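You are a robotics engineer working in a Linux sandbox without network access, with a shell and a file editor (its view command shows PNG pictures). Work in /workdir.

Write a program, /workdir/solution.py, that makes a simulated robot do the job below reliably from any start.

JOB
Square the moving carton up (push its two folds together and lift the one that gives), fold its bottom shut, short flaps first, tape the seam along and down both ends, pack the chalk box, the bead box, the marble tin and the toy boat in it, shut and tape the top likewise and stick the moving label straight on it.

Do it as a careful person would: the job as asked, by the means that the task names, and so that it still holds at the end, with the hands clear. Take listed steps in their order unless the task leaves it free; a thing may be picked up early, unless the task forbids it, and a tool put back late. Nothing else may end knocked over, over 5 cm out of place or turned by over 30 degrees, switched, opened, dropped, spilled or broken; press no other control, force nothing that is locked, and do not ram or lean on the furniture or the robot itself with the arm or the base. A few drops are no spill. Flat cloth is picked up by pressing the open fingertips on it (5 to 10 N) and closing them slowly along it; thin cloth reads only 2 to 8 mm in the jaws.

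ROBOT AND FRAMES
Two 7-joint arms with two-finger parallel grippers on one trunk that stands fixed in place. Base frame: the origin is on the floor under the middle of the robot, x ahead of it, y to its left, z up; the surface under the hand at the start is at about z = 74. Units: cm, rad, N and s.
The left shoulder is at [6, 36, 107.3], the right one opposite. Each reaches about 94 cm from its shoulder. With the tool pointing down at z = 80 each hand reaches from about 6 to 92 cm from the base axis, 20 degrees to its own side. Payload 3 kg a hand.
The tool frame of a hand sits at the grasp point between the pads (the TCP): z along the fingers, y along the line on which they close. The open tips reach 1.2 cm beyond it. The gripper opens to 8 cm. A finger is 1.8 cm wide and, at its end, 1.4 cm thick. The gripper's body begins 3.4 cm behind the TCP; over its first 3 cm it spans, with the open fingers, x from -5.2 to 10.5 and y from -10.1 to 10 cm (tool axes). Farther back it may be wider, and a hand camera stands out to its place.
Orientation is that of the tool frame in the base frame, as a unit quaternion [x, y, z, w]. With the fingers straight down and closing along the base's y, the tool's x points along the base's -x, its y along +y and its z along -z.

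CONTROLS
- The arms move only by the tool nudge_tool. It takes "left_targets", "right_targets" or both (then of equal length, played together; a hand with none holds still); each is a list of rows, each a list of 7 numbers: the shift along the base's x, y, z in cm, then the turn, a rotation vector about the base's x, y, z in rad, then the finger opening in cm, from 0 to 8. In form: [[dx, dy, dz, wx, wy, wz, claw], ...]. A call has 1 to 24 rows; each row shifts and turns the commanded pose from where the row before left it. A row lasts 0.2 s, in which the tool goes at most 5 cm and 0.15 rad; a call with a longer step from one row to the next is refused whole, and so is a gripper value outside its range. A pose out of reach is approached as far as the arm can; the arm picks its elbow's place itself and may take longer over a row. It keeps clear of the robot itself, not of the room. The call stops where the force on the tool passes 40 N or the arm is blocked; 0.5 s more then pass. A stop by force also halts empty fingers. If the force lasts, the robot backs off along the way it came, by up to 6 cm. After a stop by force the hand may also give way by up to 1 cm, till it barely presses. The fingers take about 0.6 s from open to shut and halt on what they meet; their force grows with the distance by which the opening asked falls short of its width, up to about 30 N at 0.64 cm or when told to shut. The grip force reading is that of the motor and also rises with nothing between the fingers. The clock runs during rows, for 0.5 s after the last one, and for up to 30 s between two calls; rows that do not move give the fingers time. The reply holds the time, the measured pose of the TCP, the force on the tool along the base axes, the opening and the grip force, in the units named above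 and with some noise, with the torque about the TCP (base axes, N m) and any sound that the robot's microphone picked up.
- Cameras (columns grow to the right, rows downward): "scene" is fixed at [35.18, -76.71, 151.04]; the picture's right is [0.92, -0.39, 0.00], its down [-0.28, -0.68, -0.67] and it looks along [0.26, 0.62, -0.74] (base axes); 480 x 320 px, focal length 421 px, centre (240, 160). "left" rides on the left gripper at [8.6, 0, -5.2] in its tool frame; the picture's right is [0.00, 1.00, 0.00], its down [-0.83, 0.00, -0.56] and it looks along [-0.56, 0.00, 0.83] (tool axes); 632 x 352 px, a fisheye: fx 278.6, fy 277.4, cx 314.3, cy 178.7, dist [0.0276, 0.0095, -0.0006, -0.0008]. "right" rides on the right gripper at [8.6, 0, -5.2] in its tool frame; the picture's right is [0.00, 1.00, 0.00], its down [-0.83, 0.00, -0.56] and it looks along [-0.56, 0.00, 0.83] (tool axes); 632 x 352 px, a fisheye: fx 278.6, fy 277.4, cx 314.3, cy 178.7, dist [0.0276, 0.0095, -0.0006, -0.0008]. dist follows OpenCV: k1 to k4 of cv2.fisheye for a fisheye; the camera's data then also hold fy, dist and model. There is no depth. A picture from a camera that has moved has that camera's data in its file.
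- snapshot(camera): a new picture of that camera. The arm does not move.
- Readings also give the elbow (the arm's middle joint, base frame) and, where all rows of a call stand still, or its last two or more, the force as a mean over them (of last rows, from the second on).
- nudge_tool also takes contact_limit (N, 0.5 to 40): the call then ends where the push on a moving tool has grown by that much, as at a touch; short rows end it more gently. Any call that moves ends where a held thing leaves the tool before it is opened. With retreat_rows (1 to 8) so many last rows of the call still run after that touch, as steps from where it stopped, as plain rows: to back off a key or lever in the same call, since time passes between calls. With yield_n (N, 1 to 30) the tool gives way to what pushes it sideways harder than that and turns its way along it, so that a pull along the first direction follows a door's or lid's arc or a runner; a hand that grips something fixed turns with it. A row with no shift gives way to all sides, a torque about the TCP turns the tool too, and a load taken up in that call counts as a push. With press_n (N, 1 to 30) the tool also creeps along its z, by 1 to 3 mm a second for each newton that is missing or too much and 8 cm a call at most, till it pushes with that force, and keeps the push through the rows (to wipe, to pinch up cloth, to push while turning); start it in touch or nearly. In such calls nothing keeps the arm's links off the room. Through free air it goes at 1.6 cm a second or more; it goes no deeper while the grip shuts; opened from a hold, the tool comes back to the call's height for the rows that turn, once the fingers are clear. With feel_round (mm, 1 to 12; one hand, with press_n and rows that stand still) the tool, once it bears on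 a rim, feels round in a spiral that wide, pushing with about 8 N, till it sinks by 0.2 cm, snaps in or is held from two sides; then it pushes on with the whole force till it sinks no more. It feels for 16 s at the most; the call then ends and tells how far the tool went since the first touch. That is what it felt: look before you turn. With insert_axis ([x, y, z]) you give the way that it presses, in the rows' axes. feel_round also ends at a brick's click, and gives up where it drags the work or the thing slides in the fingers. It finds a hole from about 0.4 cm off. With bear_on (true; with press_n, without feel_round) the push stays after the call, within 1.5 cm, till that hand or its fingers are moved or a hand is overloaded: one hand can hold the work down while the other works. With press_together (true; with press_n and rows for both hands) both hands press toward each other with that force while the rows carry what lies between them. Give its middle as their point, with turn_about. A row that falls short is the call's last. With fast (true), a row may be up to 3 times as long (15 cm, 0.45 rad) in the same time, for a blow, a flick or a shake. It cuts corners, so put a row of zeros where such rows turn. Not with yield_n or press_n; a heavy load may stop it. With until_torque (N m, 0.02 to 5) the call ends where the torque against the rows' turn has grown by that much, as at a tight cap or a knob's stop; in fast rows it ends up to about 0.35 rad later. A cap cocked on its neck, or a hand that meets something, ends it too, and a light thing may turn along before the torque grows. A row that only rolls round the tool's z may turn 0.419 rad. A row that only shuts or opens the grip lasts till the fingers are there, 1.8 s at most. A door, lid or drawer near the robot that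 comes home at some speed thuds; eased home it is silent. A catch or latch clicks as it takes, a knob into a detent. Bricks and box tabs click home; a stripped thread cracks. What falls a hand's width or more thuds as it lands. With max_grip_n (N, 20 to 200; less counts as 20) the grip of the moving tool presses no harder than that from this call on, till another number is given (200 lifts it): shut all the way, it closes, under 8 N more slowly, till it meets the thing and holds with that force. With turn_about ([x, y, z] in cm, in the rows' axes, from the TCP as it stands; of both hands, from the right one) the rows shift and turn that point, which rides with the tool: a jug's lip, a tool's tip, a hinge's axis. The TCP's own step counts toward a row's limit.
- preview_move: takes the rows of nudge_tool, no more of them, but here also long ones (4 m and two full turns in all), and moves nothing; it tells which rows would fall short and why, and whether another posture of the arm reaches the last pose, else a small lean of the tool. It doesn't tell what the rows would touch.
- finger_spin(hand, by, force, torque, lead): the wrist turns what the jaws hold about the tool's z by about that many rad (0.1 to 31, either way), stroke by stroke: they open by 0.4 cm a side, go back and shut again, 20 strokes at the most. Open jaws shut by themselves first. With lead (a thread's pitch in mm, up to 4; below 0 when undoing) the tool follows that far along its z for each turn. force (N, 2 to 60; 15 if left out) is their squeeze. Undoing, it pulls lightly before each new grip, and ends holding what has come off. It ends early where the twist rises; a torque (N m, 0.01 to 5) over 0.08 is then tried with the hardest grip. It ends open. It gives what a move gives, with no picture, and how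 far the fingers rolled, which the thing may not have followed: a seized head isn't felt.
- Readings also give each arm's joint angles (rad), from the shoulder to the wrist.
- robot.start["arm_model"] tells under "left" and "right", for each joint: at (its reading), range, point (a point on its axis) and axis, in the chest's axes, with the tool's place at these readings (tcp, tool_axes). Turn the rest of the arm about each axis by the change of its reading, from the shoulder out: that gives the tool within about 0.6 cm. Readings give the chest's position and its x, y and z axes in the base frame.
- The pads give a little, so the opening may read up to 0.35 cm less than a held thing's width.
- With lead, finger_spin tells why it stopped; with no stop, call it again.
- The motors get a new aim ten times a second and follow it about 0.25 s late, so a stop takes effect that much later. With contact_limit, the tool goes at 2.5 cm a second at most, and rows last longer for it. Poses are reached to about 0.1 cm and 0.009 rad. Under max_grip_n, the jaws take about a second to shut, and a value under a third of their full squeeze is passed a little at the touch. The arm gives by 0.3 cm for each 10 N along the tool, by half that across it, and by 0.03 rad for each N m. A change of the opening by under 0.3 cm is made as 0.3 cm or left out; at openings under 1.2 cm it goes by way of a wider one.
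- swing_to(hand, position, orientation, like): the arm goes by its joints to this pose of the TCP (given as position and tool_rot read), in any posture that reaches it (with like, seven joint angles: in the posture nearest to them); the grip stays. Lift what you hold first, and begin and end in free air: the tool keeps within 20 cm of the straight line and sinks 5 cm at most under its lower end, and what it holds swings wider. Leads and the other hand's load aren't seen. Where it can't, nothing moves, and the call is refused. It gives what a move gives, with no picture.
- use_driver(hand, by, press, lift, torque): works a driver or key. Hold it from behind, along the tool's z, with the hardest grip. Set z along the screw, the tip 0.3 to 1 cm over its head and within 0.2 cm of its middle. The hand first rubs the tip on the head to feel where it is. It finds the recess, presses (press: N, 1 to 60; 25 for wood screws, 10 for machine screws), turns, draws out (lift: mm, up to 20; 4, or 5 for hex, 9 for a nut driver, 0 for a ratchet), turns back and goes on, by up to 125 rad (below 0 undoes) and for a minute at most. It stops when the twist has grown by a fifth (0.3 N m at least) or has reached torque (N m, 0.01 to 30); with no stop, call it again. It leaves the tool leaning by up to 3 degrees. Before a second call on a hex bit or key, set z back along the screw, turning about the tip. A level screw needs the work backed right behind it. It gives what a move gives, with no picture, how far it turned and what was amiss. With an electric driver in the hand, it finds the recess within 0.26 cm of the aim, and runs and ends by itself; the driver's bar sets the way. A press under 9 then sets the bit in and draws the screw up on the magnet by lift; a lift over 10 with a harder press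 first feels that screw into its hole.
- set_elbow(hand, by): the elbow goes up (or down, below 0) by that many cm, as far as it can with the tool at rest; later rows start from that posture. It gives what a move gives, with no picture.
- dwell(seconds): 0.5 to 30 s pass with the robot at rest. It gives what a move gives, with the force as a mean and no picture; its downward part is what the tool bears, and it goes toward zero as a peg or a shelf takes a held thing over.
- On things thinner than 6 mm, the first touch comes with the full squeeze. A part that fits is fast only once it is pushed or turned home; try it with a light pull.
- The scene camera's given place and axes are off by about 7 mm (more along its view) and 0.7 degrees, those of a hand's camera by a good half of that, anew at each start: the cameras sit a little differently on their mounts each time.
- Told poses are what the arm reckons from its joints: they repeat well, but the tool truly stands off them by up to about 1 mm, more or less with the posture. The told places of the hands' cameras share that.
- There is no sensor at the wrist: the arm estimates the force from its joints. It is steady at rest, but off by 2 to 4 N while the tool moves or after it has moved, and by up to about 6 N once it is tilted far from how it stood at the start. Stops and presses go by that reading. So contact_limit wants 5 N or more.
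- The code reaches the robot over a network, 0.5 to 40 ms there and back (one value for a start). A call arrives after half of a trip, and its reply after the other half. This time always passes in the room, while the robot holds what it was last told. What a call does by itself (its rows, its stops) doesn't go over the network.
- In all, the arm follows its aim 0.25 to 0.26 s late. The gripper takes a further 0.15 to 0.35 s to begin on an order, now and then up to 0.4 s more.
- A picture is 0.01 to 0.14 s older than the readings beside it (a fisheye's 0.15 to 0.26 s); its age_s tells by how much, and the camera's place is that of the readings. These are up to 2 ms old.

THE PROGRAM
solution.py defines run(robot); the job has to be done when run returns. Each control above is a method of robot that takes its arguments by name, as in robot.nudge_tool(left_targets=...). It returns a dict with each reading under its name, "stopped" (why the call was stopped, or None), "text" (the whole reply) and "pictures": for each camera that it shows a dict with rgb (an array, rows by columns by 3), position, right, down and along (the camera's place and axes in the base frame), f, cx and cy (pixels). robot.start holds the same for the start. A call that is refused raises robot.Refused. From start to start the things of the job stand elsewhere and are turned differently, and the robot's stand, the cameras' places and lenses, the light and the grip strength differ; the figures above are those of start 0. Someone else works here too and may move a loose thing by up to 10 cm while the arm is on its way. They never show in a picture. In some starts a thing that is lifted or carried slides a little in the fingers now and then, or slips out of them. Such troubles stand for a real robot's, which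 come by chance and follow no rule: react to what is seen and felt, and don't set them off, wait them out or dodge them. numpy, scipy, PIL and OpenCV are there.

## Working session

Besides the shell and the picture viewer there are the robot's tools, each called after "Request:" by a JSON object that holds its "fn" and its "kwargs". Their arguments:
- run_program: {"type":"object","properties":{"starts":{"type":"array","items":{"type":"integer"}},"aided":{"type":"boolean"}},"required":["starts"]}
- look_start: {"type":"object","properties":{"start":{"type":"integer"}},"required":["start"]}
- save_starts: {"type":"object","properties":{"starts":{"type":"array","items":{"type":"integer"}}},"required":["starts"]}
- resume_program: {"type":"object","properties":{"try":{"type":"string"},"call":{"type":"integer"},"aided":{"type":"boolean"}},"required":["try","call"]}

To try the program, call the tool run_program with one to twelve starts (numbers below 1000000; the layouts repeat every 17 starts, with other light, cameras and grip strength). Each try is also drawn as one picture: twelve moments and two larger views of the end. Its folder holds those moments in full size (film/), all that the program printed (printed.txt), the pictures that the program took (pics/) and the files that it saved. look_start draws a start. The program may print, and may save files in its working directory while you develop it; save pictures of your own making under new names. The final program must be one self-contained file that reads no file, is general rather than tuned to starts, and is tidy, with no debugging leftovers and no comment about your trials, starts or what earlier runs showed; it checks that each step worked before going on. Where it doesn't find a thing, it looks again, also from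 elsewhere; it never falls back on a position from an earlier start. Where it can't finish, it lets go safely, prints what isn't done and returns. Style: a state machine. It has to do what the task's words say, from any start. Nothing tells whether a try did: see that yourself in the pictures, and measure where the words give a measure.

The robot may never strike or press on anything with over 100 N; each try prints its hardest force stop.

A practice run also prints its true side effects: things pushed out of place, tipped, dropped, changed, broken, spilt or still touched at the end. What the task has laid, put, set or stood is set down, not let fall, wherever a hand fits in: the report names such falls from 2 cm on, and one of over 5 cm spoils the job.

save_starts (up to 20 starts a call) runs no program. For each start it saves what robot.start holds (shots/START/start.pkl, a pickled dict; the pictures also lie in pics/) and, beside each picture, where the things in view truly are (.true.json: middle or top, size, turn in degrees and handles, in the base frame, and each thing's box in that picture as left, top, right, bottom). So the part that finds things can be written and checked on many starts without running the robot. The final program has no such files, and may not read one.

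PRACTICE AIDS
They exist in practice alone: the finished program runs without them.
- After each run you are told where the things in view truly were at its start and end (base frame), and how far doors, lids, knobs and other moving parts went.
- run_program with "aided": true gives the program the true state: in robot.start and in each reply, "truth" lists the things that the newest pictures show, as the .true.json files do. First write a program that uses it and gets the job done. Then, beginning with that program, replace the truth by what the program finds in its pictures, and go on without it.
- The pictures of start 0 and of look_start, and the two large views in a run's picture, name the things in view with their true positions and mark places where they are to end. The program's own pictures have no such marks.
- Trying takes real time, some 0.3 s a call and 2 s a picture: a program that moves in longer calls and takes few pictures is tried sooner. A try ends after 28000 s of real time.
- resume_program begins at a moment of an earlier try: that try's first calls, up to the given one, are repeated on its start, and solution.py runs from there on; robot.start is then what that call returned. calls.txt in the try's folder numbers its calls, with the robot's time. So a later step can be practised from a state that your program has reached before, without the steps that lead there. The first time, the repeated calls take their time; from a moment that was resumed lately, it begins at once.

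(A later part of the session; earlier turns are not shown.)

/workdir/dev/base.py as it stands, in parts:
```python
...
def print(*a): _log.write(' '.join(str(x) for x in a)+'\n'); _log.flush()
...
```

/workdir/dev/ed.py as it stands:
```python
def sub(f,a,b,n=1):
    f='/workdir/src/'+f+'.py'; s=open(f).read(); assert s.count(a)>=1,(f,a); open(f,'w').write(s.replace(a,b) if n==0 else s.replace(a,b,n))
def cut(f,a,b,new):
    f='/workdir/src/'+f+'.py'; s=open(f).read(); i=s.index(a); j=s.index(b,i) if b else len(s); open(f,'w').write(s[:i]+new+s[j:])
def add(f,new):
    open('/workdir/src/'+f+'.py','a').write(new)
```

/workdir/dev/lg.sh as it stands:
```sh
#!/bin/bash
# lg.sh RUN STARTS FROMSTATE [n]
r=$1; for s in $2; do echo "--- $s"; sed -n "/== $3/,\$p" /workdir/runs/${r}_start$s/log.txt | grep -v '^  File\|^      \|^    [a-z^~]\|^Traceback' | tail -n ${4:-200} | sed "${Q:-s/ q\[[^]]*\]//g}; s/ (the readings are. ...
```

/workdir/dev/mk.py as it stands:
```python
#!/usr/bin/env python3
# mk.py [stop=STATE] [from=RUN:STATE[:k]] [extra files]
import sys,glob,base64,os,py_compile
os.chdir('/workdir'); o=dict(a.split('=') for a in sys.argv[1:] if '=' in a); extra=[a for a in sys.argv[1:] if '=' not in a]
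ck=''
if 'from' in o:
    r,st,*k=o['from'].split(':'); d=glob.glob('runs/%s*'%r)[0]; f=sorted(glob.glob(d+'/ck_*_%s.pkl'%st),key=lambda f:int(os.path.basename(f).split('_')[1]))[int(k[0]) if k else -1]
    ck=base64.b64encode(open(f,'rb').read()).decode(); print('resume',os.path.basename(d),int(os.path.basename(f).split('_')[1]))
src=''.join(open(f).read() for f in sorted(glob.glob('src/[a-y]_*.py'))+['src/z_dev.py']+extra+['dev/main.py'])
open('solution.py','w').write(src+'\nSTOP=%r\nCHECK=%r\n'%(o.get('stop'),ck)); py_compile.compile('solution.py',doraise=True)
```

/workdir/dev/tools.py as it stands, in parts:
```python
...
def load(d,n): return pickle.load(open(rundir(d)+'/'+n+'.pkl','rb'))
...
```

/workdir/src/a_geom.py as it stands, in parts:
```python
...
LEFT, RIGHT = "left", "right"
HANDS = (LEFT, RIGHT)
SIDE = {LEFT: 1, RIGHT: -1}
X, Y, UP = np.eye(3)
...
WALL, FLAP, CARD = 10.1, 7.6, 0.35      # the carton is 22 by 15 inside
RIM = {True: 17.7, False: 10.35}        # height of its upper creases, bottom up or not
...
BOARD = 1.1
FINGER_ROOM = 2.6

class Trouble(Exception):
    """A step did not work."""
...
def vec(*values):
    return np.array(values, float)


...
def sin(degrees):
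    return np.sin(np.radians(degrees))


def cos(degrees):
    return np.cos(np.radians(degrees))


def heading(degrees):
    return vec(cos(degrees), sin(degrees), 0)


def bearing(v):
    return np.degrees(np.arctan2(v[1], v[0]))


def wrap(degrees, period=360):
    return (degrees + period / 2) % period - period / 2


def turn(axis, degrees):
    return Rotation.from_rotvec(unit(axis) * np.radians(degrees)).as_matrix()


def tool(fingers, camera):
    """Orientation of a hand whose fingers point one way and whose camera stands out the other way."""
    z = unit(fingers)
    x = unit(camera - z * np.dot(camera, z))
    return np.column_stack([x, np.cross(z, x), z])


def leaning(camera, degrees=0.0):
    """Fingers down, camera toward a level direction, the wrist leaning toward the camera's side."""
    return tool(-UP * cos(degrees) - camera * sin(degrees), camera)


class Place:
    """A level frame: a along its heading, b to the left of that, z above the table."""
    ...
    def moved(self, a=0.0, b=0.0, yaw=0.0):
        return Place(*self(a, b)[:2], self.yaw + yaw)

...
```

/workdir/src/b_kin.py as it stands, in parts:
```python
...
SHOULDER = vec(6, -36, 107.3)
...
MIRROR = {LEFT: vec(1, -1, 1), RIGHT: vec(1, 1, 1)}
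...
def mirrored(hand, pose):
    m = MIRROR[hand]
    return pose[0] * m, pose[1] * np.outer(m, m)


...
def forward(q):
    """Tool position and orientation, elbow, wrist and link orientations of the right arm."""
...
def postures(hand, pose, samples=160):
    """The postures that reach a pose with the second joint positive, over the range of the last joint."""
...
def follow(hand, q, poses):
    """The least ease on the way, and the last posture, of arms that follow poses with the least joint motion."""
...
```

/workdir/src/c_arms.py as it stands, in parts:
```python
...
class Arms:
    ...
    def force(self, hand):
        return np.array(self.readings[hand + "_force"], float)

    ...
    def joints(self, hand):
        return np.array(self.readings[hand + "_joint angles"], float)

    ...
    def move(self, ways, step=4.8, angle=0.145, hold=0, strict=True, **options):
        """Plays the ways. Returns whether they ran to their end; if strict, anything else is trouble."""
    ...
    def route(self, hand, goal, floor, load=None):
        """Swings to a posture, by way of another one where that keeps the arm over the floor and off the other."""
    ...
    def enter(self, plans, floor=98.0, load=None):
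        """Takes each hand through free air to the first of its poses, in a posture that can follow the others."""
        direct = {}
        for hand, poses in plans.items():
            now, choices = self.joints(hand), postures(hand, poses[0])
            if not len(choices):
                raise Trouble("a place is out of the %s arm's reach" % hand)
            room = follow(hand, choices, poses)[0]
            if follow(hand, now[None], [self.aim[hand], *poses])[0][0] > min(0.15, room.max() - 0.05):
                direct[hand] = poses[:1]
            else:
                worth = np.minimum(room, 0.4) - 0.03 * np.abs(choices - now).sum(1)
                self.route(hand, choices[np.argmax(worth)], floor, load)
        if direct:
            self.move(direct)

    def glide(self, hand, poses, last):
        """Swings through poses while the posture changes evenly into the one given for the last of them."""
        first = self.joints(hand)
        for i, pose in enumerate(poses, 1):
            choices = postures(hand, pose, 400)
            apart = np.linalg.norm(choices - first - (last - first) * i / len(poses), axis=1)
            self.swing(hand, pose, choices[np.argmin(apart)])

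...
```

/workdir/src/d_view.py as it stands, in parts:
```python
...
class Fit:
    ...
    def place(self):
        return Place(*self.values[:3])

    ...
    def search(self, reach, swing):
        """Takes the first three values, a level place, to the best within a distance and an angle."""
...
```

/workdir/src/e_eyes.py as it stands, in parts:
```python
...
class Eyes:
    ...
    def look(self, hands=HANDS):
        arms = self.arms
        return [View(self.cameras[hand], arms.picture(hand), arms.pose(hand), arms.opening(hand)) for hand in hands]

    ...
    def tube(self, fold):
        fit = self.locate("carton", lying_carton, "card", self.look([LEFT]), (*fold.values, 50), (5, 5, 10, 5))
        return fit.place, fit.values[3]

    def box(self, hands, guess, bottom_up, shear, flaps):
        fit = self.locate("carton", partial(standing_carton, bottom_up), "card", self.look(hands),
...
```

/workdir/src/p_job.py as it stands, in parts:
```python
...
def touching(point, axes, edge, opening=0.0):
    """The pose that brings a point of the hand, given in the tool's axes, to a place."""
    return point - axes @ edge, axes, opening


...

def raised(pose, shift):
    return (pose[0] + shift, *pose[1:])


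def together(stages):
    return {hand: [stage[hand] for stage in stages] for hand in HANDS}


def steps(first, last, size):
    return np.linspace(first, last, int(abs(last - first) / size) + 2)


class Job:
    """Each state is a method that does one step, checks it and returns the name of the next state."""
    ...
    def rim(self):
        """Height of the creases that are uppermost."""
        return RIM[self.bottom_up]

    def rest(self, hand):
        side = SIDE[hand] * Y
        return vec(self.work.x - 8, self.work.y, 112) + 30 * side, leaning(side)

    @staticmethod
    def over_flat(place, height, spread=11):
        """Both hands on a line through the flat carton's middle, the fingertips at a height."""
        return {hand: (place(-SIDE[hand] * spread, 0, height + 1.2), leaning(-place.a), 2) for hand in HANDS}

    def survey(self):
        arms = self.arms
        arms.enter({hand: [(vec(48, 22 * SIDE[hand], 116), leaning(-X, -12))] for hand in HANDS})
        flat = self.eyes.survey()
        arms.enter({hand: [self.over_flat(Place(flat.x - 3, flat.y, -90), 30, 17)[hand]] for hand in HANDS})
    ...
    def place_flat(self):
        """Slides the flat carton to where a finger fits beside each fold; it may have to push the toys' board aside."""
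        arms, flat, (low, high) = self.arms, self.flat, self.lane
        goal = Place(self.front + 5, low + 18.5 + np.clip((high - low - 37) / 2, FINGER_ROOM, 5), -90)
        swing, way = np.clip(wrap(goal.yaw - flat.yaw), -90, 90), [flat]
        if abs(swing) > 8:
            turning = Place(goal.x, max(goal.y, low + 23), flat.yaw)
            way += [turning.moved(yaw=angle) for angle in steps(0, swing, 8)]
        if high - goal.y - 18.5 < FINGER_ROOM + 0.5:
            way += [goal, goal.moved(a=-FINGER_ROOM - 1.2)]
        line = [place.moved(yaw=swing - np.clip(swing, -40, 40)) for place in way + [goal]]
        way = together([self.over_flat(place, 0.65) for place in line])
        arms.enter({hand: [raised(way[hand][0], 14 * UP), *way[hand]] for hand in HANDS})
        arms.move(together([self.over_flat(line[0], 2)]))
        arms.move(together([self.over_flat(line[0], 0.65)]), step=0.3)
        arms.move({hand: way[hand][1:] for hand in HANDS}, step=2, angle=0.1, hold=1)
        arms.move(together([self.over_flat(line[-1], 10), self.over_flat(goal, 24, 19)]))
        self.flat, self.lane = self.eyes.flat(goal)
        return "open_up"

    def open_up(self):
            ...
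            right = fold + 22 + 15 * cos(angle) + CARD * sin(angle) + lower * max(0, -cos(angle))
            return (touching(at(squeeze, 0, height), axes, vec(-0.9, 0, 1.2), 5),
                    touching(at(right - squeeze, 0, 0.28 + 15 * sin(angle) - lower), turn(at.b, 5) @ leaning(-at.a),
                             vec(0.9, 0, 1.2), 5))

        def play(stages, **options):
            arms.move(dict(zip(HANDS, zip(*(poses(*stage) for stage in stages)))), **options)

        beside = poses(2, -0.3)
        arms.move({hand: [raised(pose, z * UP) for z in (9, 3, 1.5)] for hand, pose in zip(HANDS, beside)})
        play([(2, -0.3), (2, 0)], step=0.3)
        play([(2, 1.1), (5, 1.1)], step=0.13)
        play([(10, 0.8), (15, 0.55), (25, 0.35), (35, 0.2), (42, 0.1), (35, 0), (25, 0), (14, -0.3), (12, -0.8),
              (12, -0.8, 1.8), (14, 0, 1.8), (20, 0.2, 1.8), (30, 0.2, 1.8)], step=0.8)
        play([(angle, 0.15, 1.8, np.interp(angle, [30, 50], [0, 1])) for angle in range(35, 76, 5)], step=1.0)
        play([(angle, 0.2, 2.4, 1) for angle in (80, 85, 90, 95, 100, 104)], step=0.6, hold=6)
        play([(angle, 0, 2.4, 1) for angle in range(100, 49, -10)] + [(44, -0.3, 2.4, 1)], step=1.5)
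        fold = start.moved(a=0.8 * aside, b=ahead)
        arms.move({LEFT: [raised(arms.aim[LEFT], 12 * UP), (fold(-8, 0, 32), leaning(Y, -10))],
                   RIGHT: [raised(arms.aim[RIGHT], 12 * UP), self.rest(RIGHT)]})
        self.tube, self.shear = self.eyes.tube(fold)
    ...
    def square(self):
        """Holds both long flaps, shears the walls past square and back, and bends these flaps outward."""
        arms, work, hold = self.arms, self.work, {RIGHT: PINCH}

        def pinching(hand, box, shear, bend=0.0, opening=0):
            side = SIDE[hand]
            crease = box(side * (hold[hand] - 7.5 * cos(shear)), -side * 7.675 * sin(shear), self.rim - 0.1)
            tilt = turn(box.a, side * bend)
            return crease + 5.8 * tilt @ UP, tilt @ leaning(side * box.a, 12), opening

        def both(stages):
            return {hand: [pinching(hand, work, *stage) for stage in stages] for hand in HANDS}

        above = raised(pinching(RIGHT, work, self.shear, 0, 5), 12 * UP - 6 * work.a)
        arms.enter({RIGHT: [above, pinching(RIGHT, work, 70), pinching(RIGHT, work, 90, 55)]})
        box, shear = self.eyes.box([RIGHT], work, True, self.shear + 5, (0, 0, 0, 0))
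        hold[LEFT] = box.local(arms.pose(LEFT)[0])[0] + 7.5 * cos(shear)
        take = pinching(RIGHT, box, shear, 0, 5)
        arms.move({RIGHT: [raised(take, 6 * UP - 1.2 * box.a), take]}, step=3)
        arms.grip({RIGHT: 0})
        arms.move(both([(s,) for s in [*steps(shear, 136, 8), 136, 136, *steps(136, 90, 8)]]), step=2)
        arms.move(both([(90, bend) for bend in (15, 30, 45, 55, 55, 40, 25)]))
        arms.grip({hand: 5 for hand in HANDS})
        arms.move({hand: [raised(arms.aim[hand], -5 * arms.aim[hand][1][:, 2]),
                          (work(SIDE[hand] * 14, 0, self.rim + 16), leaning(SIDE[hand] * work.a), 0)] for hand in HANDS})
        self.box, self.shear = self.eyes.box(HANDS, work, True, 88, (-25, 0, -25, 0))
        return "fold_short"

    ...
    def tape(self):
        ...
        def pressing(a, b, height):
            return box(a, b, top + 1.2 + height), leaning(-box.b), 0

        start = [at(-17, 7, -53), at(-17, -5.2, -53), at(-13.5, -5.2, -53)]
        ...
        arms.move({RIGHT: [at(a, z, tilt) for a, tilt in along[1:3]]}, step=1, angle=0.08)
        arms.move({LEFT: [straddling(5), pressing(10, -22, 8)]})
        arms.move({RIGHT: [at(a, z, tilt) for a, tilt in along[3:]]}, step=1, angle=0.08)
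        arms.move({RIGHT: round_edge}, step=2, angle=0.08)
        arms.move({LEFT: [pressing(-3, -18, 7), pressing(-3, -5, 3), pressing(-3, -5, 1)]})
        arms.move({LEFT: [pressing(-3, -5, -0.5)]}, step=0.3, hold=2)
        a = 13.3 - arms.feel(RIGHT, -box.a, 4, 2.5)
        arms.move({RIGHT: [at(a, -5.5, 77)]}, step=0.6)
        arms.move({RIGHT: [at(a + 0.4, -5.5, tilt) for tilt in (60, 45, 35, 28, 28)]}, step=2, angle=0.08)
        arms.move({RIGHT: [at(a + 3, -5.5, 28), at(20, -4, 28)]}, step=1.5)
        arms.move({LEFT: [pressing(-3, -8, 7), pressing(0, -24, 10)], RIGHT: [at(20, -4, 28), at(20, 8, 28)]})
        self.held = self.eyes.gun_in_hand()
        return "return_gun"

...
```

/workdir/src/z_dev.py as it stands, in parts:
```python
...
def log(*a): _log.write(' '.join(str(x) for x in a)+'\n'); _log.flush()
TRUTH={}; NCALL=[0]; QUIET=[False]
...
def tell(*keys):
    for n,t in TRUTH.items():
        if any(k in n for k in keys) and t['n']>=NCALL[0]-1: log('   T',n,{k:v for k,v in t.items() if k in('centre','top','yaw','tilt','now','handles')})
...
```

```bash
cd /workdir; python3 -c "
import pickle,glob
for r in ('046_start0','046_start7','044_start0'):
    f=sorted(glob.glob('runs/%s/*place_flat_r.pkl'%r))[0]
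    for t in pickle.load(open(f,'rb'))['truth']:
        if 'carton' in t['name'] and ('wall' in t['name'] or t['name'] in('moving carton',)): print(r,{k:v for k,v in t.items() if k not in('box',)})
" | cut -c1-330; sed -n 20,24p runs/046_start0/calls.txt | cut -c1-400
```

```text
046_start0 {'name': 'moving carton', 'centre': [49.8, -0.3, 74.2], 'size': [22.0, 10.1, 0.4], 'yaw': -90.0, 'tilt': 0, 'foot_top_z': [74.0, 74.3]}
046_start0 {'name': 'moving carton left wall', 'centre': [49.7, 3.3, 74.8], 'moves': 'turns', 'axis': [-1.0, 0.0, 0.0], 'pivot': [49.8, -4.2, 74.9], 'now': 2.0, 'shut_open': [90.0, 0.0]}
046_start0 {'name': 'moving carton right wall', 'centre': [49.8, -18.8, 74.4], 'moves': 'turns', 'axis': [-1.0, 0.0, 0.0], 'pivot': [49.8, -11.3, 74.3], 'now': 2.0, 'shut_open': [90.0, 0.0]}
046_start0 {'name': 'moving carton back wall', 'centre': [49.8, -15.2, 75.1], 'moves': 'turns', 'axis': [-1.0, 0.0, 0.0], 'pivot': [49.8, -26.2, 74.9], 'now': 178.0, 'shut_open': [90.0, 0.0]}
046_start7 {'name': 'moving carton', 'centre': [39.5, 3.5, 74.2], 'size': [22.0, 10.1, 0.4], 'yaw': -90.0, 'tilt': 0, 'foot_top_z': [74.0, 74.3]}
046_start7 {'name': 'moving carton left wall', 'centre': [39.5, 7.0, 74.8], 'moves': 'turns', 'axis': [-1.0, 0.01, 0.0], 'pivot': [39.5, -0.5, 74.9], 'now': 2.0, 'shut_open': [90.0, 0.0]}
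046_start7 {'name': 'moving carton back wall', 'centre': [39.4, -11.5, 75.1], 'moves': 'turns', 'axis': [-1.0, 0.01, 0.0], 'pivot': [39.4, -22.5, 74.9], 'now': 178.0, 'shut_open': [90.0, 0.0]}
044_start0 {'name': 'moving carton', 'centre': [49.9, -0.3, 74.2], 'size': [22.0, 10.1, 0.4], 'yaw': -90.0, 'tilt': 0, 'foot_top_z': [74.0, 74.3]}
044_start0 {'name': 'moving carton left wall', 'centre': [49.9, 3.2, 74.8], 'moves': 'turns', 'axis': [-1.0, 0.0, 0.0], 'pivot': [49.9, -4.3, 74.9], 'now': 2.0, 'shut_open': [90.0, 0.0]}
044_start0 {'name': 'moving carton right wall', 'centre': [49.9, -18.8, 74.4], 'moves': 'turns', 'axis': [-1.0, 0.0, 0.0], 'pivot': [49.9, -11.3, 74.3], 'now': 2.0, 'shut_open': [90.0, 0.0]}
044_start0 {'name': 'moving carton back wall', 'centre': [49.9, -15.3, 75.1], 'moves': 'turns', 'axis': [-1.0, 0.0, 0.0], 'pivot': [49.9, -26.3, 74.9], 'now': 178.0, 'shut_open': [90.0, 0.0]}
20 33.7 s nudge_tool
21 35.4 s nudge_tool
22 39.1 s nudge_tool
23 44.4 s nudge_tool
24 48.0 s nudge_tool
```

View /workdir/runs/046_start0/film/05_39s.png

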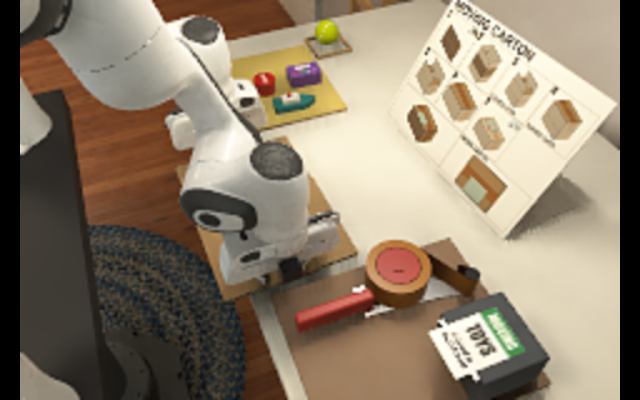

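```bash
cd /workdir; cat dev/ed.py; python3 - <<'E'
exec(open('dev/ed.py').read())
sub('a_geom','FINGER_ROOM = 2.6','FINGER_ROOM = 3.0')
cut('c_arms','        direct = {}\n','    def glide','''        goals = {}
        for hand, poses in plans.items():
            now, choices = self.joints(hand), postures(hand, poses[0])
            if not len(choices):
                raise Trouble("a place is out of the %s arm's reach" % hand)
            room = follow(hand, choices, poses)[0]
            if follow(hand, now[None], [self.aim[hand], *poses])[0][0] < min(0.15, room.max() - 0.05):
                goals[hand] = choices[np.argmax(np.minimum(room, 0.4) - 0.03 * np.abs(choices - now).sum(1))]
        for hand in plans if goals else ():
            if hand in goals:
                self.route(hand, goals[hand], floor, load)
            self.move({hand: plans[hand][:1]})
        if not goals:
            self.move({hand: poses[:1] for hand, poses in plans.items()})

''')
sub('p_job','''        beside = poses(2, -0.3)
''','''        beside = poses(2, -0.65)
''')
sub('p_job','''        play([(2, -0.3), (2, 0)], step=0.3)
        play([(2, 1.1), (5, 1.1)], step=0.13)
''','''        play([(2, -0.65), (2, 0)], step=0.3)
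        play([(2, 1.1), (5, 1.1)], step=0.13)
        if min(-SIDE[hand] * arms.force(hand) @ start.a for hand in HANDS) < 10:
            raise Trouble("a finger missed its fold")
''')
sub('p_job','goal.moved(a=-FINGER_ROOM - 1.2)','goal.moved(a=-FINGER_ROOM - 0.8)')
E
sed -n '/def enter/,/def glide/p' src/c_arms.py; python3 dev/mk.py
```

```text
def sub(f,a,b,n=1):
    f='/workdir/src/'+f+'.py'; s=open(f).read(); assert s.count(a)>=1,(f,a); open(f,'w').write(s.replace(a,b) if n==0 else s.replace(a,b,n))
def cut(f,a,b,new):
    f='/workdir/src/'+f+'.py'; s=open(f).read(); i=s.index(a); j=s.index(b,i) if b else len(s); open(f,'w').write(s[:i]+new+s[j:])
def add(f,new):
    open('/workdir/src/'+f+'.py','a').write(new)
    def enter(self, plans, floor=98.0, load=None):
        """Takes each hand through free air to the first of its poses, in a posture that can follow the others."""
        goals = {}
        for hand, poses in plans.items():
            now, choices = self.joints(hand), postures(hand, poses[0])
            if not len(choices):
                raise Trouble("a place is out of the %s arm's reach" % hand)
            room = follow(hand, choices, poses)[0]
            if follow(hand, now[None], [self.aim[hand], *poses])[0][0] < min(0.15, room.max() - 0.05):
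                goals[hand] = choices[np.argmax(np.minimum(room, 0.4) - 0.03 * np.abs(choices - now).sum(1))]
        for hand in plans if goals else ():
            if hand in goals:
                self.route(hand, goals[hand], floor, load)
            self.move({hand: plans[hand][:1]})
        if not goals:
            self.move({hand: poses[:1] for hand, poses in plans.items()})

    def glide(self, hand, poses, last):
```

```bash
cd /workdir; python3 - <<'E'
exec(open('dev/ed.py').read())
sub('c_arms','''floor, load)
            self.move({hand: plans[hand][:1]})''','''floor, load)
            else:
                self.move({hand: plans[hand][:1]})''')
E
python3 dev/mk.py from=046_start7:fold_long; tail -4 runs/046_start7/calls.txt
```

```text
resume 046_start7 54
51 117.6 s nudge_tool
52 118.7 s nudge_tool
53 118.7 s snapshot
54 118.8 s snapshot
```

Request:
{"fn": "resume_program", "kwargs": {"try": "046_start7", "call": 54, "aided": true}}

```text
start 7: the program ran to its end; ended at 226 s after 62 calls; force stops 0; side effects: carton back bottom is still touched; tape gun is still touched; picture: runs/047_start7/film.png
truly, at the start (base frame, cm): moving carton middle [47.8, 3.0, 74.2], turned -80.0 degrees; chalk box middle [63.7, 28.8, 76.4], turned 96.0 degrees; moving carton inside top [43.4, 2.3, 81.8], turned -80.0 degrees; bead box middle [51.7, 48.1, 76.8], turned 96.0 degrees; marble tin middle [53.7, 38.1, 76.8], turned 9.0 degrees; toy boat middle [61.4, 44.2, 77.0], turned 95.0 degrees; moving label middle [59.0, -47.7, 82.6], turned -88.0 degrees; small yellow play board middle [52.6, 36.6, 74.5], turned 9.0 degrees; moving carton back top flap middle [59.1, -10.2, 75.1], turned to 0.0 degrees (shut 90.0, open 0.0);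 moving carton leaflet middle [82.3, 5.7, 87.3], turned -92.0 degrees; moving carton back wall middle [50.4, -11.7, 75.1], turned to 178.0 degrees (shut 90.0, open 0.0); red tape gun middle [51.4, -31.6, 78.0], turned 2.0 degrees; moving carton left wall middle [47.2, 6.5, 74.8], turned to 2.0 degrees (shut 90.0, open 0.0); moving carton left bottom flap middle [38.9, 5.0, 74.8], turned to 0.0 degrees (shut 90.0, open 0.0); moving carton left top flap middle [55.6, 7.9, 74.8], turned to 0.0 degrees (shut 90.0, open 0.0); moving carton front top flap middle [56.6, 4.5, 74.2], turned to 0.0 degrees (shut 90.0, open 0.0)
truly, at the end (base frame, cm): moving carton middle [52.1, -9.4, 86.6], turned -51.0 degrees; chalk box middle [63.7, 29.0, 76.4], turned 96.0 degrees; moving carton inside top [58.1, -4.6, 91.1], turned -51.0 degrees; bead box middle [51.8, 48.4, 76.8], turned 96.0 degrees; marble tin middle [53.8, 38.4, 76.8], turned 9.0 degrees; toy boat middle [61.6, 44.5, 77.0], turned 95.0 degrees; moving label middle [59.0, -47.7, 82.6], turned -88.0 degrees; moving carton back bottom flap middle [61.5, -2.7, 91.7], turned to 90.0 degrees (shut 90.0, open 0.0); moving carton right bottom flap middle [63.0, -10.5, 91.3], turned to 89.7 degrees (shut 90.0, open 0.0); moving carton back wall middle [64.5, -0.3, 86.6], turned to 92.3 degrees (shut 90.0, open 0.0); red tape gun middle [47.8, 8.5, 101.2], turned -52.0 degrees; moving carton front bottom flap middle [55.1, -7.0, 91.7], turned to 90.0 degrees (shut 90.0, open 0.0); moving carton left bottom flap middle [53.6, 0.8, 91.3], turned to 89.7 degrees (shut 90.0, open 0.0); moving carton right wall middle [65.3, -13.6, 86.6], turned to 87.7 degrees (shut 90.0, open 0.0); moving carton left wall middle [51.3, 3.9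, 86.6], turned to 87.7 degrees (shut 90.0, open 0.0); moving carton right top flap middle [65.3, -13.6, 78.2], turned to -0.0 degrees (shut 90.0, open 0.0)
truly, parts that move: moving carton back top flap turns from 90 (shut) to 0 (open) degrees: 0 at the start, -0.7 to 9.3 on the way, 0.3 at the end; moving carton back wall turns from 90 (shut) to 0 (open) degrees: 178 at the start, 75.1 to 178 on the way, 92.3 at the end; moving carton left wall turns from 90 (shut) to 0 (open) degrees: 2 at the start, 2 to 104.9 on the way, 87.7 at the end; moving carton left bottom flap turns from 90 (shut) to 0 (open) degrees: 0 at the start, -1.5 to 91.4 on the way, 89.7 at the end; moving carton left top flap turns from 90 (shut) to 0 (open) degrees: 0 at the start, 0 to 0 on the way, 0 at the end; moving carton front top flap turns from 90 (shut) to 0 (open) degrees: 0 at the start, 0 to 7.3 on the way, 1.7 at the end; moving carton back bottom flap turns from 90 (shut) to 0 (open) degrees: 0 at the start, -25.9 to 90 on the way, 90 at the end; moving carton front bottom flap turns from 90 (shut) to 0 (open) degrees: 0 at the start, -25.1 to 90.1 on the way, 90 at the end
```

```bash
cd /workdir; dev/lg.sh 047 7 fold_long
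```

```text
--- 7
== fold_long 54 119s
#55 122s L[69.5 4.3 109.9] F[0.4 0.5 0.9] o0.0 
#56 125s sw R[54.5 -6.8 106.9] F[0.5 -0.1 -1.3] o0.0 
#57 126s L[69.5 4.3 97.9] F[-0.6 -0.4 1.0] o0.0 R[54.6 -6.8 96.9] F[0.2 0.0 0.7] o8.0 
#58 127s R[54.6 -6.8 92.5] F[0.0 -0.1 4.0] o8.0 
#59 131s L[60.9 -2.0 95.6] F[3.4 3.7 1.4] o0.0 
#60 134s R[46.7 -12.7 97.9] F[-0.5 0.0 1.3] o0.0 
#61 135s L[60.5 -2.3 93.9] F[-2.9 1.8 9.9] o0.0 
#62 140s R[55.5 -6.1 93.6] F[-3.4 -1.9 3.9] o0.0 
#63 141s L[61.5 -1.6 97.4] F[0.1 2.6 -1.6] o0.0 R[54.7 -6.7 97.4] F[-1.0 -1.9 -2.0] o0.0 
#64 144s L[52.2 3.9 111.7] F[1.2 0.9 0.5] o0.0 R[50.0 -34.1 112.0] F[0.5 0.0 -1.2] o0.0 
   fit [57.9 -4.1 126.8 88.1 44.3 69.2 46.9 78.8] 0.84
   A bbf=46 bw=92 fbf=42 lbf=88 lw=88 rbf=88 rw=88 ([51.7, -8.6, 86.6], -53.0, 90) [57.9, -4.0, 91.1]
== take_gun 65 144s
#66 147s R[46.8 -35.1 102.0] F[-0.6 -0.4 -1.9] o7.0 
   fit [46.5 -33.5 1.2] 0.74
   fit [38.9 -33.7 181.5] 0.62
   gun centre [51.5 -31.7 74.0] 1.2
   T red tape gun {'centre': [51.4, -31.6, 78.0], 'yaw': 2.0, 'tilt': 0, 'handles': [[42.1, -33.6, 78.0]]}
#68 150s R[45.3 -33.7 80.7] F[-1.4 -0.7 -1.9] o7.0 
#69 151s R[46.6 -33.7 78.0] F[-1.5 -0.7 0.9] o7.0 
#70 154s R[46.6 -33.7 78.0] F[-1.7 -0.1 0.3] o2.2 
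   fit [0.2 -0.1 0.5] 0.54
   gun err centre [0.4 -0.1 -0.2] handle [0.3 -0.0 -0.0]
#72 157s R[46.6 -33.7 103.0] F[-0.7 -0.7 -6.4] o2.2 
   fit [0.3 -0.1 0.1] 0.56
   gun err centre [0.4 -0.1 -0.1] handle [0.3 0.0 -0.1]
== tape 73 157s
#74 158s L[53.4 2.1 107.5] F[-0.4 0.4 1.7] o8.0 
#75 159s L[53.4 2.2 99.6] F[-1.2 -1.1 0.5] o8.0 
#76 161s L[53.4 2.1 94.9] F[0.1 -1.8 10.3] o7.9 
#77 162s L[53.4 2.1 93.6] F[-1.3 -0.8 14.7] o7.8 
#78 165s sw R[62.5 -30.2 116.8] F[0.1 -1.4 -7.8] o2.2 
#79 167s sw R[78.5 -31.7 108.1] F[0.0 -1.2 -9.1] o2.2 
   fit [0.3 -0.4 -0.7] 0.62
   gun err centre [0.0 0.5 -0.2] handle [0.1 0.4 -0.2]
#81 169s R[76.0 -29.1 95.8] F[1.6 -2.1 -8.4] o2.2 
#82 170s R[75.9 -28.8 95.8] F[1.3 -1.6 -8.4] o2.2 
#83 172s R[75.8 -28.6 95.8] F[1.4 -1.8 -7.9] o2.2 
#84 173s R[75.6 -28.4 95.8] F[1.4 -2.6 -8.5] o2.2 
#85 174s R[75.5 -28.4 95.8] F[2.4 -3.3 -8.4] o2.2 
#86 175s R[75.4 -28.4 95.8] F[3.9 -6.6 -8.8] o2.2 heard: rip
#87 178s R[76.6 -29.7 95.8] F[1.6 -1.1 -9.4] o2.2 heard: rip
#88 179s sw R[76.0 -28.5 100.4] F[1.5 -1.1 -10.2] o2.2 
#89 180s sw R[74.7 -26.8 104.4] F[1.2 -2.0 -10.1] o2.2 
#90 182s sw R[73.0 -24.4 108.0] F[-0.3 -2.1 -10.5] o2.2 
#91 183s sw R[70.7 -21.4 110.8] F[0.3 -2.4 -9.7] o2.2 
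#92 184s sw R[68.2 -17.9 112.7] F[-0.8 -2.1 -9.5] o2.2 
#93 186s sw R[65.4 -14.3 113.6] F[0.4 -2.0 -8.7] o2.2 
#94 187s R[65.3 -14.2 113.4] F[1.0 -4.0 -7.5] o2.2 
#95 188s R[65.3 -14.2 113.1] F[0.0 -2.6 -7.1] o2.2 
#96 189s R[65.3 -14.2 112.8] F[-0.9 -3.0 -7.2] o2.2 
#97 190s R[65.3 -14.2 112.6] F[-1.0 -2.4 -8.2] o2.2 
#98 191s R[65.3 -14.2 112.4] F[-0.8 -2.7 -4.6] o2.2 
#99 192s R[65.3 -14.2 112.3] F[-0.3 -3.0 0.0] o2.2 heard: rip
#100 196s R[58.0 -5.0 112.3] F[0.8 -3.7 -1.0] o2.2 heard: rip, rip
#101 199s L[69.7 17.2 101.3] F[1.3 0.4 -0.2] o0.0 
#102 203s R[48.2 7.9 111.8] F[-1.8 -0.6 -3.9] o2.2 heard: rip, rip, rip
#103 206s R[38.9 21.1 99.2] F[-2.9 -1.0 -9.2] o2.2 
#104 208s L[63.7 -3.5 94.4] F[1.0 1.9 0.1] o0.0 
#105 210s L[63.8 -3.5 93.2] F[1.0 2.5 6.6] o0.0 
#106 211s R[39.0 20.9 99.3] F[-2.0 -0.7 -8.9] o2.2 
#107 212s R[39.1 20.6 99.3] F[-2.6 -1.5 -9.4] o2.2 
#108 214s R[39.4 20.4 99.3] F[-2.0 -1.5 -8.7] o2.2 
#109 215s R[39.5 20.2 99.3] F[-2.3 -1.2 -8.5] o2.2 
#110 216s R[39.6 20.1 99.3] F[-2.6 -1.4 -8.6] o2.2 
#111 217s R[39.8 19.9 99.2] F[-2.9 -0.5 -7.7] o2.2 
#112 218s R[40.0 19.7 99.3] F[-3.8 0.4 -7.7] o2.2 
#113 219s R[39.9 19.5 99.3] F[-4.7 1.8 -7.2] o2.2 heard: rip
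#114 220s R[40.0 19.4 99.3] F[-5.8 4.5 -7.4] o2.2 
#115 223s R[39.9 19.1 94.0] F[-3.5 2.6 -7.9] o2.2 heard: rip
#116 226s R[45.3 11.9 104.1] F[-3.2 0.7 -8.7] o2.2 right hand out of reach: row 12 (row 12: the arm would meet the other arm; short by 1.2 cm and 0.052 rad) | heard: snap
<run_path>.Trouble: a move ended early (out of reach)
```

View /workdir/runs/047_start7/film.png

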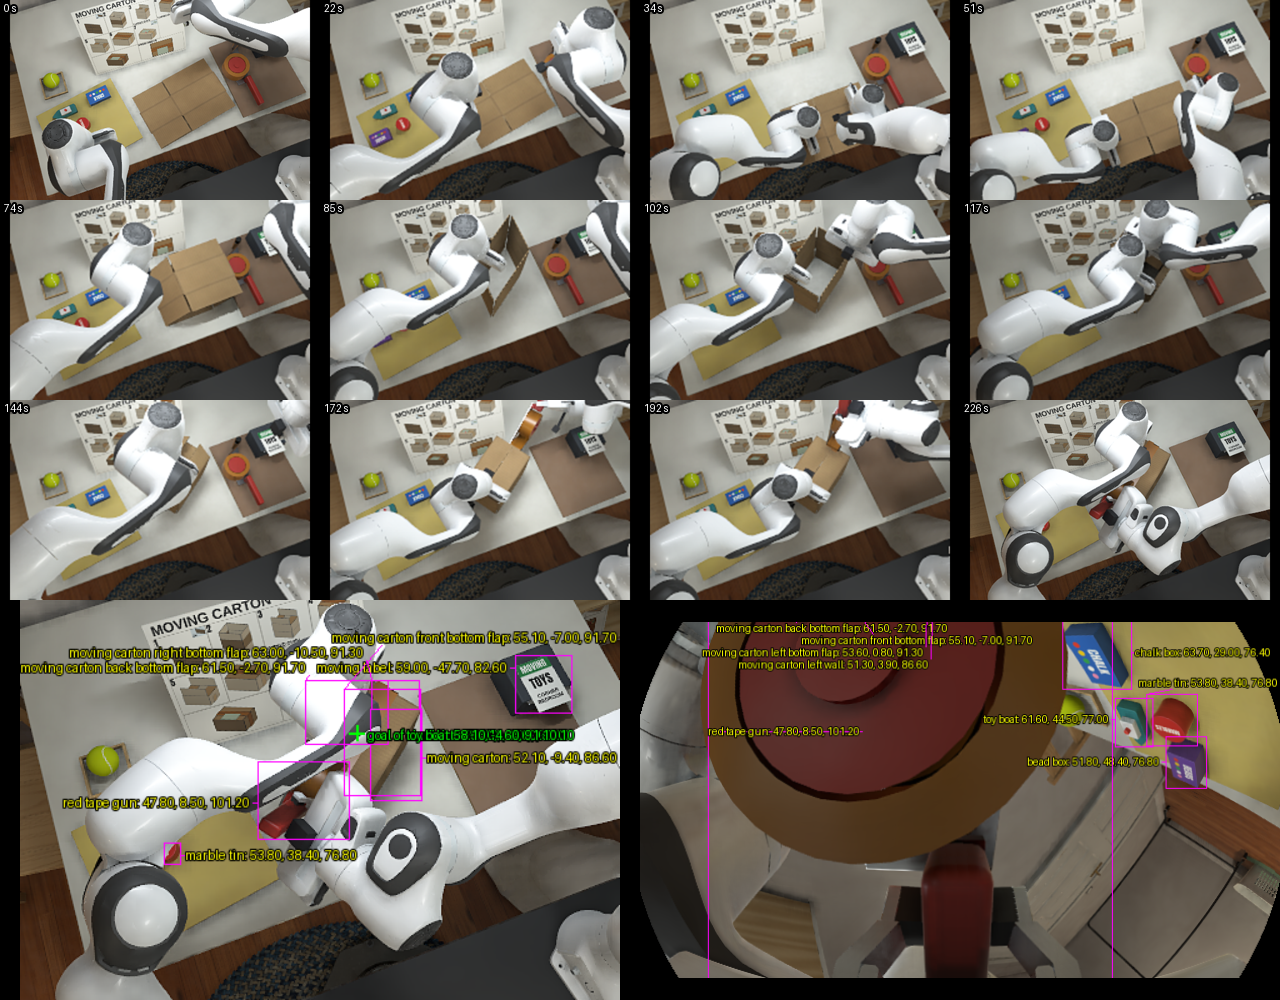

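```bash
cd /workdir; Q='s/xx//' W=260 dev/lg.sh 047 7 tape | grep '#10[2-5]\|#11[56]\|#7[79]\|#9[39]'; cat > /tmp/t.py <<'E'
exec(open('/workdir/dev/lib.py').read())
import re
L=open('/workdir/runs/047_start7/log.txt').read()
def q(n): return np.array(re.search(r'#%d .*? q\[([^]]*)\]'%n,L).group(1).split(),float)
ql,qr=q(105),q(116)
def pts(h,q):
    tcp,ax,el,wr,links=forward(q); fl=tcp-ax[:,2]*10.3
    P=[el+(wr-el)*s for s in np.linspace(0,1,8)]+[wr+(tcp-ax[:,2]*20.7-wr)*s for s in(.5,1)]+[tcp-ax[:,2]*s for s in (15,10,5)]+[tcp+ax@v for v in([0,8,-6],[0,-8,-6],[8,0,-6])]
    return np.array(P)*MIRROR[h]
a,b=pts(LEFT,ql),pts(RIGHT,qr); d=np.linalg.norm(a[:,None]-b,axis=2); print(np.unravel_index(d.argmin(),d.shape),d.min()); print(a[[0,7]],b[[0,7,9]])
box=Place(57.9,-4.1,126.8)
for lean in (0,15,25,35):
  for A in (-3,0):
    ax=leaning(-box.b,lean); pose=(box(A,-5,18)-ax@vec(.9,0,1.2),ax)
    w,qq=follow(LEFT,ql[None],[mirrored(LEFT,forward(ql)[:2]),pose])
    d=np.linalg.norm(pts(LEFT,qq[0])[:,None]-b,axis=2); print(lean,A,w,d.min(),np.unravel_index(d.argmin(),d.shape))
E
python3 /tmp/t.py
```

```text
#77 162s L[53.4 2.1 93.6] F[-1.3 -0.8 14.7] o7.8 q[-0.7 0.7 1.3 2.3 -1.2 0.5 0.5] 
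#79 167s sw R[78.5 -31.7 108.1] F[0.0 -1.2 -9.1] o2.2 q[-1.1 1.0 1.4 1.8 0.5 0.5 -0.7] 
#93 186s sw R[65.4 -14.3 113.6] F[0.4 -2.0 -8.7] o2.2 q[-1.2 1.0 1.6 2.2 -1.9 0.4 0.9] 
#99 192s R[65.3 -14.2 112.3] F[-0.3 -3.0 0.0] o2.2 q[-1.2 1.0 1.6 2.2 -2.0 0.4 0.9] heard: rip
#102 203s R[48.2 7.9 111.8] F[-1.8 -0.6 -3.9] o2.2 q[-0.8 0.8 1.8 2.3 -2.1 0.9 1.3] heard: rip, rip, rip
#103 206s R[38.9 21.1 99.2] F[-2.9 -1.0 -9.2] o2.2 q[0.4 0.7 1.0 2.1 -2.2 1.6 1.0] 
#104 208s L[63.7 -3.5 94.4] F[1.0 1.9 0.1] o0.0 q[-0.3 1.1 1.3 1.5 -1.1 1.4 -1.4] 
#105 210s L[63.8 -3.5 93.2] F[1.0 2.5 6.6] o0.0 q[-0.3 1.1 1.3 1.5 -1.1 1.3 -1.4] 
#115 223s R[39.9 19.1 94.0] F[-3.5 2.6 -7.9] o2.2 q[0.4 0.8 1.0 2.1 -2.3 1.6 1.0] heard: rip
#116 226s R[45.3 11.9 104.1] F[-3.2 0.7 -8.7] o2.2 q[-0.4 0.5 1.5 2.3 -2.2 1.0 1.4] right hand out of reach: row 12 (row 12: the arm would meet the other arm; short by 1.2 cm and 0.052 rad) | heard: snap
(np.int64(5), np.int64(14)) 14.828663664220695
[[ 36.2  37.  119.7]
 [ 60.6   6.5 115.6]] [[ 23.6 -34.5 134.8]
 [ 30.3  -0.4 116.5]
 [ 25.8   5.8 112.1]]
0 -3 [0.6] 12.449409213496702 (np.int64(5), np.int64(14))
0 0 [0.6] 13.100724474068448 (np.int64(6), np.int64(14))
15 -3 [0.5] 15.824676161476935 (np.int64(5), np.int64(14))
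15 0 [0.5] 16.54951114501948 (np.int64(5), np.int64(14))
25 -3 [0.4] 17.88003292071375 (np.int64(3), np.int64(12))
25 0 [0.4] 18.77333931939708 (np.int64(5), np.int64(14))
35 -3 [0.4] 18.484701979521766 (np.int64(3), np.int64(12))
35 0 [0.4] 20.134313806199515 (np.int64(4), np.int64(12))
```

```bash
cd /workdir; python3 - <<'E'
exec(open('dev/ed.py').read())
sub('p_job','''            return box(a, b, top + 1.2 + height), leaning(-box.b), 0
''','''            return touching(box(a, b, top + height), leaning(-box.b, 25), vec(0.9, 0, 1.2))
''')
sub('p_job','for tilt in (60, 45, 35, 28, 28)]}, step=2, angle=0.08)','for tilt in (60, 45, 35, 28, 28)]}, step=2, angle=0.08, strict=False)')
E
cat > /tmp/t.py <<'E'
exec(open('/workdir/dev/lib.py').read())
def press(hand,box,height,roll,pitch,cam,squeeze=0):
    s=SIDE[hand]; R=turn(UP,box.yaw)@turn(X,roll); c=np.sign(pitch)
    ax=tool(-s*X*cos(pitch)-UP*sin(pitch),cam*UP)
    return box(0,0,height)+R@vec(s*(11.35-squeeze),0,0.9*c)-R@ax@vec(0.9*c*cam,0,1.2),R@ax
def plan(hand,box,cam,h0,p0,p1,d,mid,H,dx):
    out=[press(hand,box,h0,0,p0,cam)]
    m=Place(box.x+dx,box.y,mid)
    out+=[press(hand,m,H,d*r,np.interp(r,[30,150],[p0,p1])+1e-3,cam) for r in range(0,181,15)]
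    return out+[press(hand,box,18.05-h0,d*180,p1,cam)]
works=[Place(x,y,bearing(vec(x,y,0)-SHOULDER)+95-(x-55)*0.15) for x,y in((58,-4),(68,-4),(58,-9),(63,2))]
print([w.yaw for w in works])
for name,cam,h0,p0,p1 in(('A',1,8.9,35,-22),('B',-1,12.3,20,-32),('B2',-1,12.3,30,-32)):
  for d in(1,-1):
    for mid in(None,110,90):
      for H,dx in((21,0),(26,-6)):
        r=[]
        for w in works:
            for h in HANDS:
                P=plan(h,w,cam,h0,p0,p1,d,mid or w.yaw,H,dx); q=postures(h,P[0],80)
                r.append(follow(h,q,P)[0].max() if len(q) else -9)
        print(name,d,mid,H,' '.join('%5.2f'%max(x,-9) for x in r))
E
python3 /tmp/t.py
```

```text
[126.1575022462489, 120.3495722113328, 121.9897279481993, 127.49006752597977]
A 1 None 21 -0.20 -1.73 -0.07 -9.00 -0.28 -1.66 -0.29 -9.00
A 1 None 26 -0.92 -1.65 -0.24 -2.09 -0.90 -1.57 -0.51 -1.94
A 1 110 21 -0.26 -1.72 -0.06 -2.44 -0.19 -1.66 -0.10 -1.95
A 1 110 26 -0.25 -1.69  0.01 -2.08 -0.24 -1.62 -0.07 -1.96
A 1 90 21 -0.37 -1.73 -0.41 -2.13 -0.25 -1.69 -0.45 -1.99
A 1 90 26 -0.28 -1.78 -0.27 -2.11 -0.22 -1.73 -0.34 -1.98
A -1 None 21 -0.30  0.46  0.09 -9.00 -0.25  0.43 -0.09 -8.97
A -1 None 26 -0.42  0.33 -0.04  0.24 -0.37  0.31 -0.31  0.37
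A -1 110 21  0.08  0.39  0.29  0.24  0.11  0.34  0.19  0.35
A -1 110 26 -0.28  0.21  0.15  0.22 -0.20  0.25  0.08  0.22
A -1 90 21  0.20  0.33  0.36  0.17  0.24  0.22  0.25  0.28
A -1 90 26 -0.17  0.07  0.20  0.13  0.18  0.03 -0.08  0.02
B 1 None 21 -0.24  0.52  0.14 -9.00 -0.20  0.49 -0.03 -8.85
B 1 None 26 -0.36  0.37 -0.05  0.34 -0.32  0.32 -0.31  0.41
B 1 110 21  0.12  0.40  0.33  0.34  0.14  0.41  0.23  0.42
B 1 110 26 -0.28  0.30  0.19  0.28 -0.20  0.29  0.19  0.29
B 1 90 21  0.19  0.36  0.45 -0.17  0.23  0.34  0.31  0.33
B 1 90 26  0.17  0.22  0.30 -0.12  0.19  0.22  0.13  0.18
B -1 None 21 -0.63 -1.04 -0.09 -9.00 -0.66 -0.99 -0.11 -9.00
B -1 None 26 -0.67 -1.02 -0.16 -1.23 -0.64 -0.97 -0.68 -1.20
B -1 110 21 -0.73 -1.04 -0.07 -1.36 -0.68 -0.99 -0.33 -1.21
B -1 110 26 -0.74 -1.04  0.01 -1.23 -0.69 -0.99 -0.55 -1.20
B -1 90 21 -0.73 -1.07 -0.34 -1.26 -0.77 -1.02 -0.79 -1.24
B -1 90 26 -0.78 -1.07 -0.22 -1.26 -0.59 -1.01 -0.75 -1.23
B2 1 None 21 -0.21  0.49  0.16 -9.00 -0.17  0.49 -0.02 -4.67
B2 1 None 26 -0.35  0.39 -0.06  0.40 -0.29  0.37 -0.30  0.45
B2 1 110 21  0.08  0.44  0.29  0.39  0.12  0.46  0.14  0.45
B2 1 110 26 -0.28  0.33  0.13  0.37 -0.20  0.31  0.19  0.34
B2 1 90 21  0.20  0.38  0.47  0.35  0.24  0.37  0.33  0.38
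B2 1 90 26  0.12  0.27  0.28  0.31  0.20  0.27  0.02  0.30
B2 -1 None 21 -0.64 -1.02 -0.25 -9.00 -0.64 -0.98 -0.71 -9.00
B2 -1 None 26 -0.63 -1.00 -0.36 -1.22 -0.67 -0.97 -0.70 -1.17
B2 -1 110 21 -0.70 -1.02 -0.08 -1.22 -0.65 -0.99 -0.74 -1.18
B2 -1 110 26 -0.70 -1.02 -0.04 -1.22 -0.66 -0.98 -0.72 -1.18
B2 -1 90 21 -0.47 -1.05 -0.34 -1.26 -0.57 -1.01 -0.70 -1.22
B2 -1 90 26 -0.43 -1.05 -0.23 -1.26 -0.49 -1.01 -0.63 -1.21
```

```bash
cd /workdir; python3 - <<'E'
exec(open('dev/ed.py').read())
sub('p_job','''def raised(''','''def spreading(crease, outward, angle, reach, lean):
    """Shut fingers against the inside of a flap that is bent outward by an angle from upright."""
    return touching(crease + reach * (UP * cos(angle) + outward * sin(angle)), leaning(outward, lean),
                    vec(0.9 if angle - lean < 90 else -0.9, 0, 1.2))


def raised(''')
sub('p_job','''    @staticmethod
    def over_flat''','''    def over_box(self, hand):
        end = SIDE[hand] * self.box.a
        return self.box(0, 0, RIM[True] + 14) + 13 * end, leaning(end), 0

    def see_box(self, hands, flaps):
        """Finds the carton anew; returns the angles of its upper flaps."""
        self.arms.enter({hand: [self.over_box(hand)] for hand in hands})
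        self.box, self.shear, flaps = self.eyes.box(hands, self.box, self.bottom_up, 90, flaps)
        return flaps

    @staticmethod
    def over_flat''')
sub('e_eyes','''        return fit.place, fit.values[3]

    def gun(''','''        return fit.place, fit.values[3], fit.values[4:]

    def gun(''')
sub('p_job','box, shear = self.eyes.box([RIGHT]','box, shear, _ = self.eyes.box([RIGHT]')
sub('p_job','self.box, self.shear = self.eyes.box(','self.box, self.shear, _ = self.eyes.box(',0)
add('p_job','''
    def turn_over(self):
        """Presses both end walls between the open fingertips, and rolls the carton over in the air."""
        arms = self.arms
        self.see_box([LEFT], (90, 90, 90, 90))
        box, aloft, work = self.box, Place(self.work.x, self.work.y, 97), self.work

        def pressing(place, height, roll, squeeze, lift=0.0):
            rolled, pitch = turn(UP, place.yaw) @ turn(X, roll), np.interp(roll, [30, 150], [30, -32])
            corner = 0.9 * np.sign(pitch)
            return {hand: touching(place(0, 0, height + lift) + rolled @ vec(side * (11 + CARD - squeeze), 0, corner),
                                   rolled @ tool(vec(-side * cos(pitch), 0, -sin(pitch)), -UP), vec(-corner, 0, 1.2), 8)
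                    for hand, side in SIDE.items()}

        def carrying(squeeze):
            return together([pressing(box, 12.3, 0, squeeze, 5), *(pressing(aloft, 21, roll, squeeze)
                                                                   for roll in range(0, 181, 10)),
                             pressing(work, 5.75, 180, squeeze, 5), pressing(work, 5.75, 180, squeeze, 1)])

        near = together([pressing(box, 12.3, 0, -6, 14), pressing(box, 12.3, 0, -3), pressing(box, 12.3, 0, -0.8)])
        arms.enter({hand: near[hand] + carrying(0)[hand] for hand in HANDS})
        arms.move({hand: near[hand][1:] for hand in HANDS}, hold=2)
        free = arms.force(LEFT) - arms.force(RIGHT)
        for squeeze in (0.35, 0.5, 0.65, 0.8):
            arms.move(together([pressing(box, 12.3, 0, squeeze)]), step=0.15, hold=2)
            if (arms.force(LEFT) - arms.force(RIGHT) - free) @ box.a / 2 > 11:
                break
        else:
            raise Trouble("the carton is not between the hands")
        arms.move(carrying(squeeze), step=2, angle=0.1)
        arms.move(together([pressing(work, 5.75, 180, squeeze), pressing(work, 5.75, 180, -0.5)]), step=0.2)
        arms.move(together([pressing(work, 5.75, 180, -3, 1), pressing(work, 5.75, 180, -6, 20)]))
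        self.box, self.bottom_up = work, False
        self.see_box(HANDS, (0, 0, 0, 0))
        return "spread"

    def spread(self):
        """Bends the top flaps outward, so that the hand fits in. Opposite flaps go together, which keeps it still."""
        arms, box = self.arms, self.box
        for half, outward in ((7.5, -box.b), (11, box.a)):
            def at(angle, height=0.0):
                return {hand: spreading(box(0, 0, self.rim + height) + side * half * outward, side * outward, angle,
                                        np.interp(angle, [0, 90, 130], [5.6, 5, 4.2]), np.interp(angle, [0, 90], [22, 10]))
                        for hand, side in SIDE.items()}

            way = together([at(-18, 9), at(-18), *map(at, steps(-18, 125, 9)), at(125), at(90), at(55), at(40, 9)])
            arms.enter(way)
            arms.move({hand: way[hand][1:2] for hand in HANDS}, step=3)
            arms.move({hand: way[hand][2:-3] for hand in HANDS}, step=1.3)
            arms.move({hand: way[hand][-3:] for hand in HANDS}, step=2.5)
        self.see_box(HANDS, (-63, -63, -63, -63))
        return "find_toy"
''')
E
cat > dev/x_peek.py <<'E'
def find_toy(self):
    arms=self.arms; y=self.eyes.boards['yellow']; b=self.eyes.boards['brown']
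    arms.enter({LEFT:[(vec(y.x-2,y.y,102),leaning(X),7)],RIGHT:[(vec(b.x-2,b.y-8,100),leaning(-X),7)]})
    self.eyes.look(); tell('chalk','bead','tin','boat','label')
    for n in('chalk box','bead box','marble tin','toy boat'):
        t=TRUTH[n]; cam=heading(wrap(t['yaw'],180)); log(t)
        arms.enter({LEFT:[(vec(*t['centre'])+11*UP,leaning(cam,-15),7)]}); self.eyes.look([LEFT])
    t=TRUTH['moving label']; log(t)
    arms.enter({RIGHT:[(vec(*t['centre'])+vec(-13,0,5),leaning(-X,50)@turn(UP,180),5)]}); self.eyes.look([RIGHT])
    arms.enter({RIGHT:[(vec(*t['centre'])+vec(-13,0,4),leaning(-X,50)@turn(UP,90),5)]}); self.eyes.look([RIGHT])
Job.find_toy=find_toy
E
python3 dev/mk.py from=047_start7:tape dev/x_peek.py
```

```text
resume 047_start7 73
```

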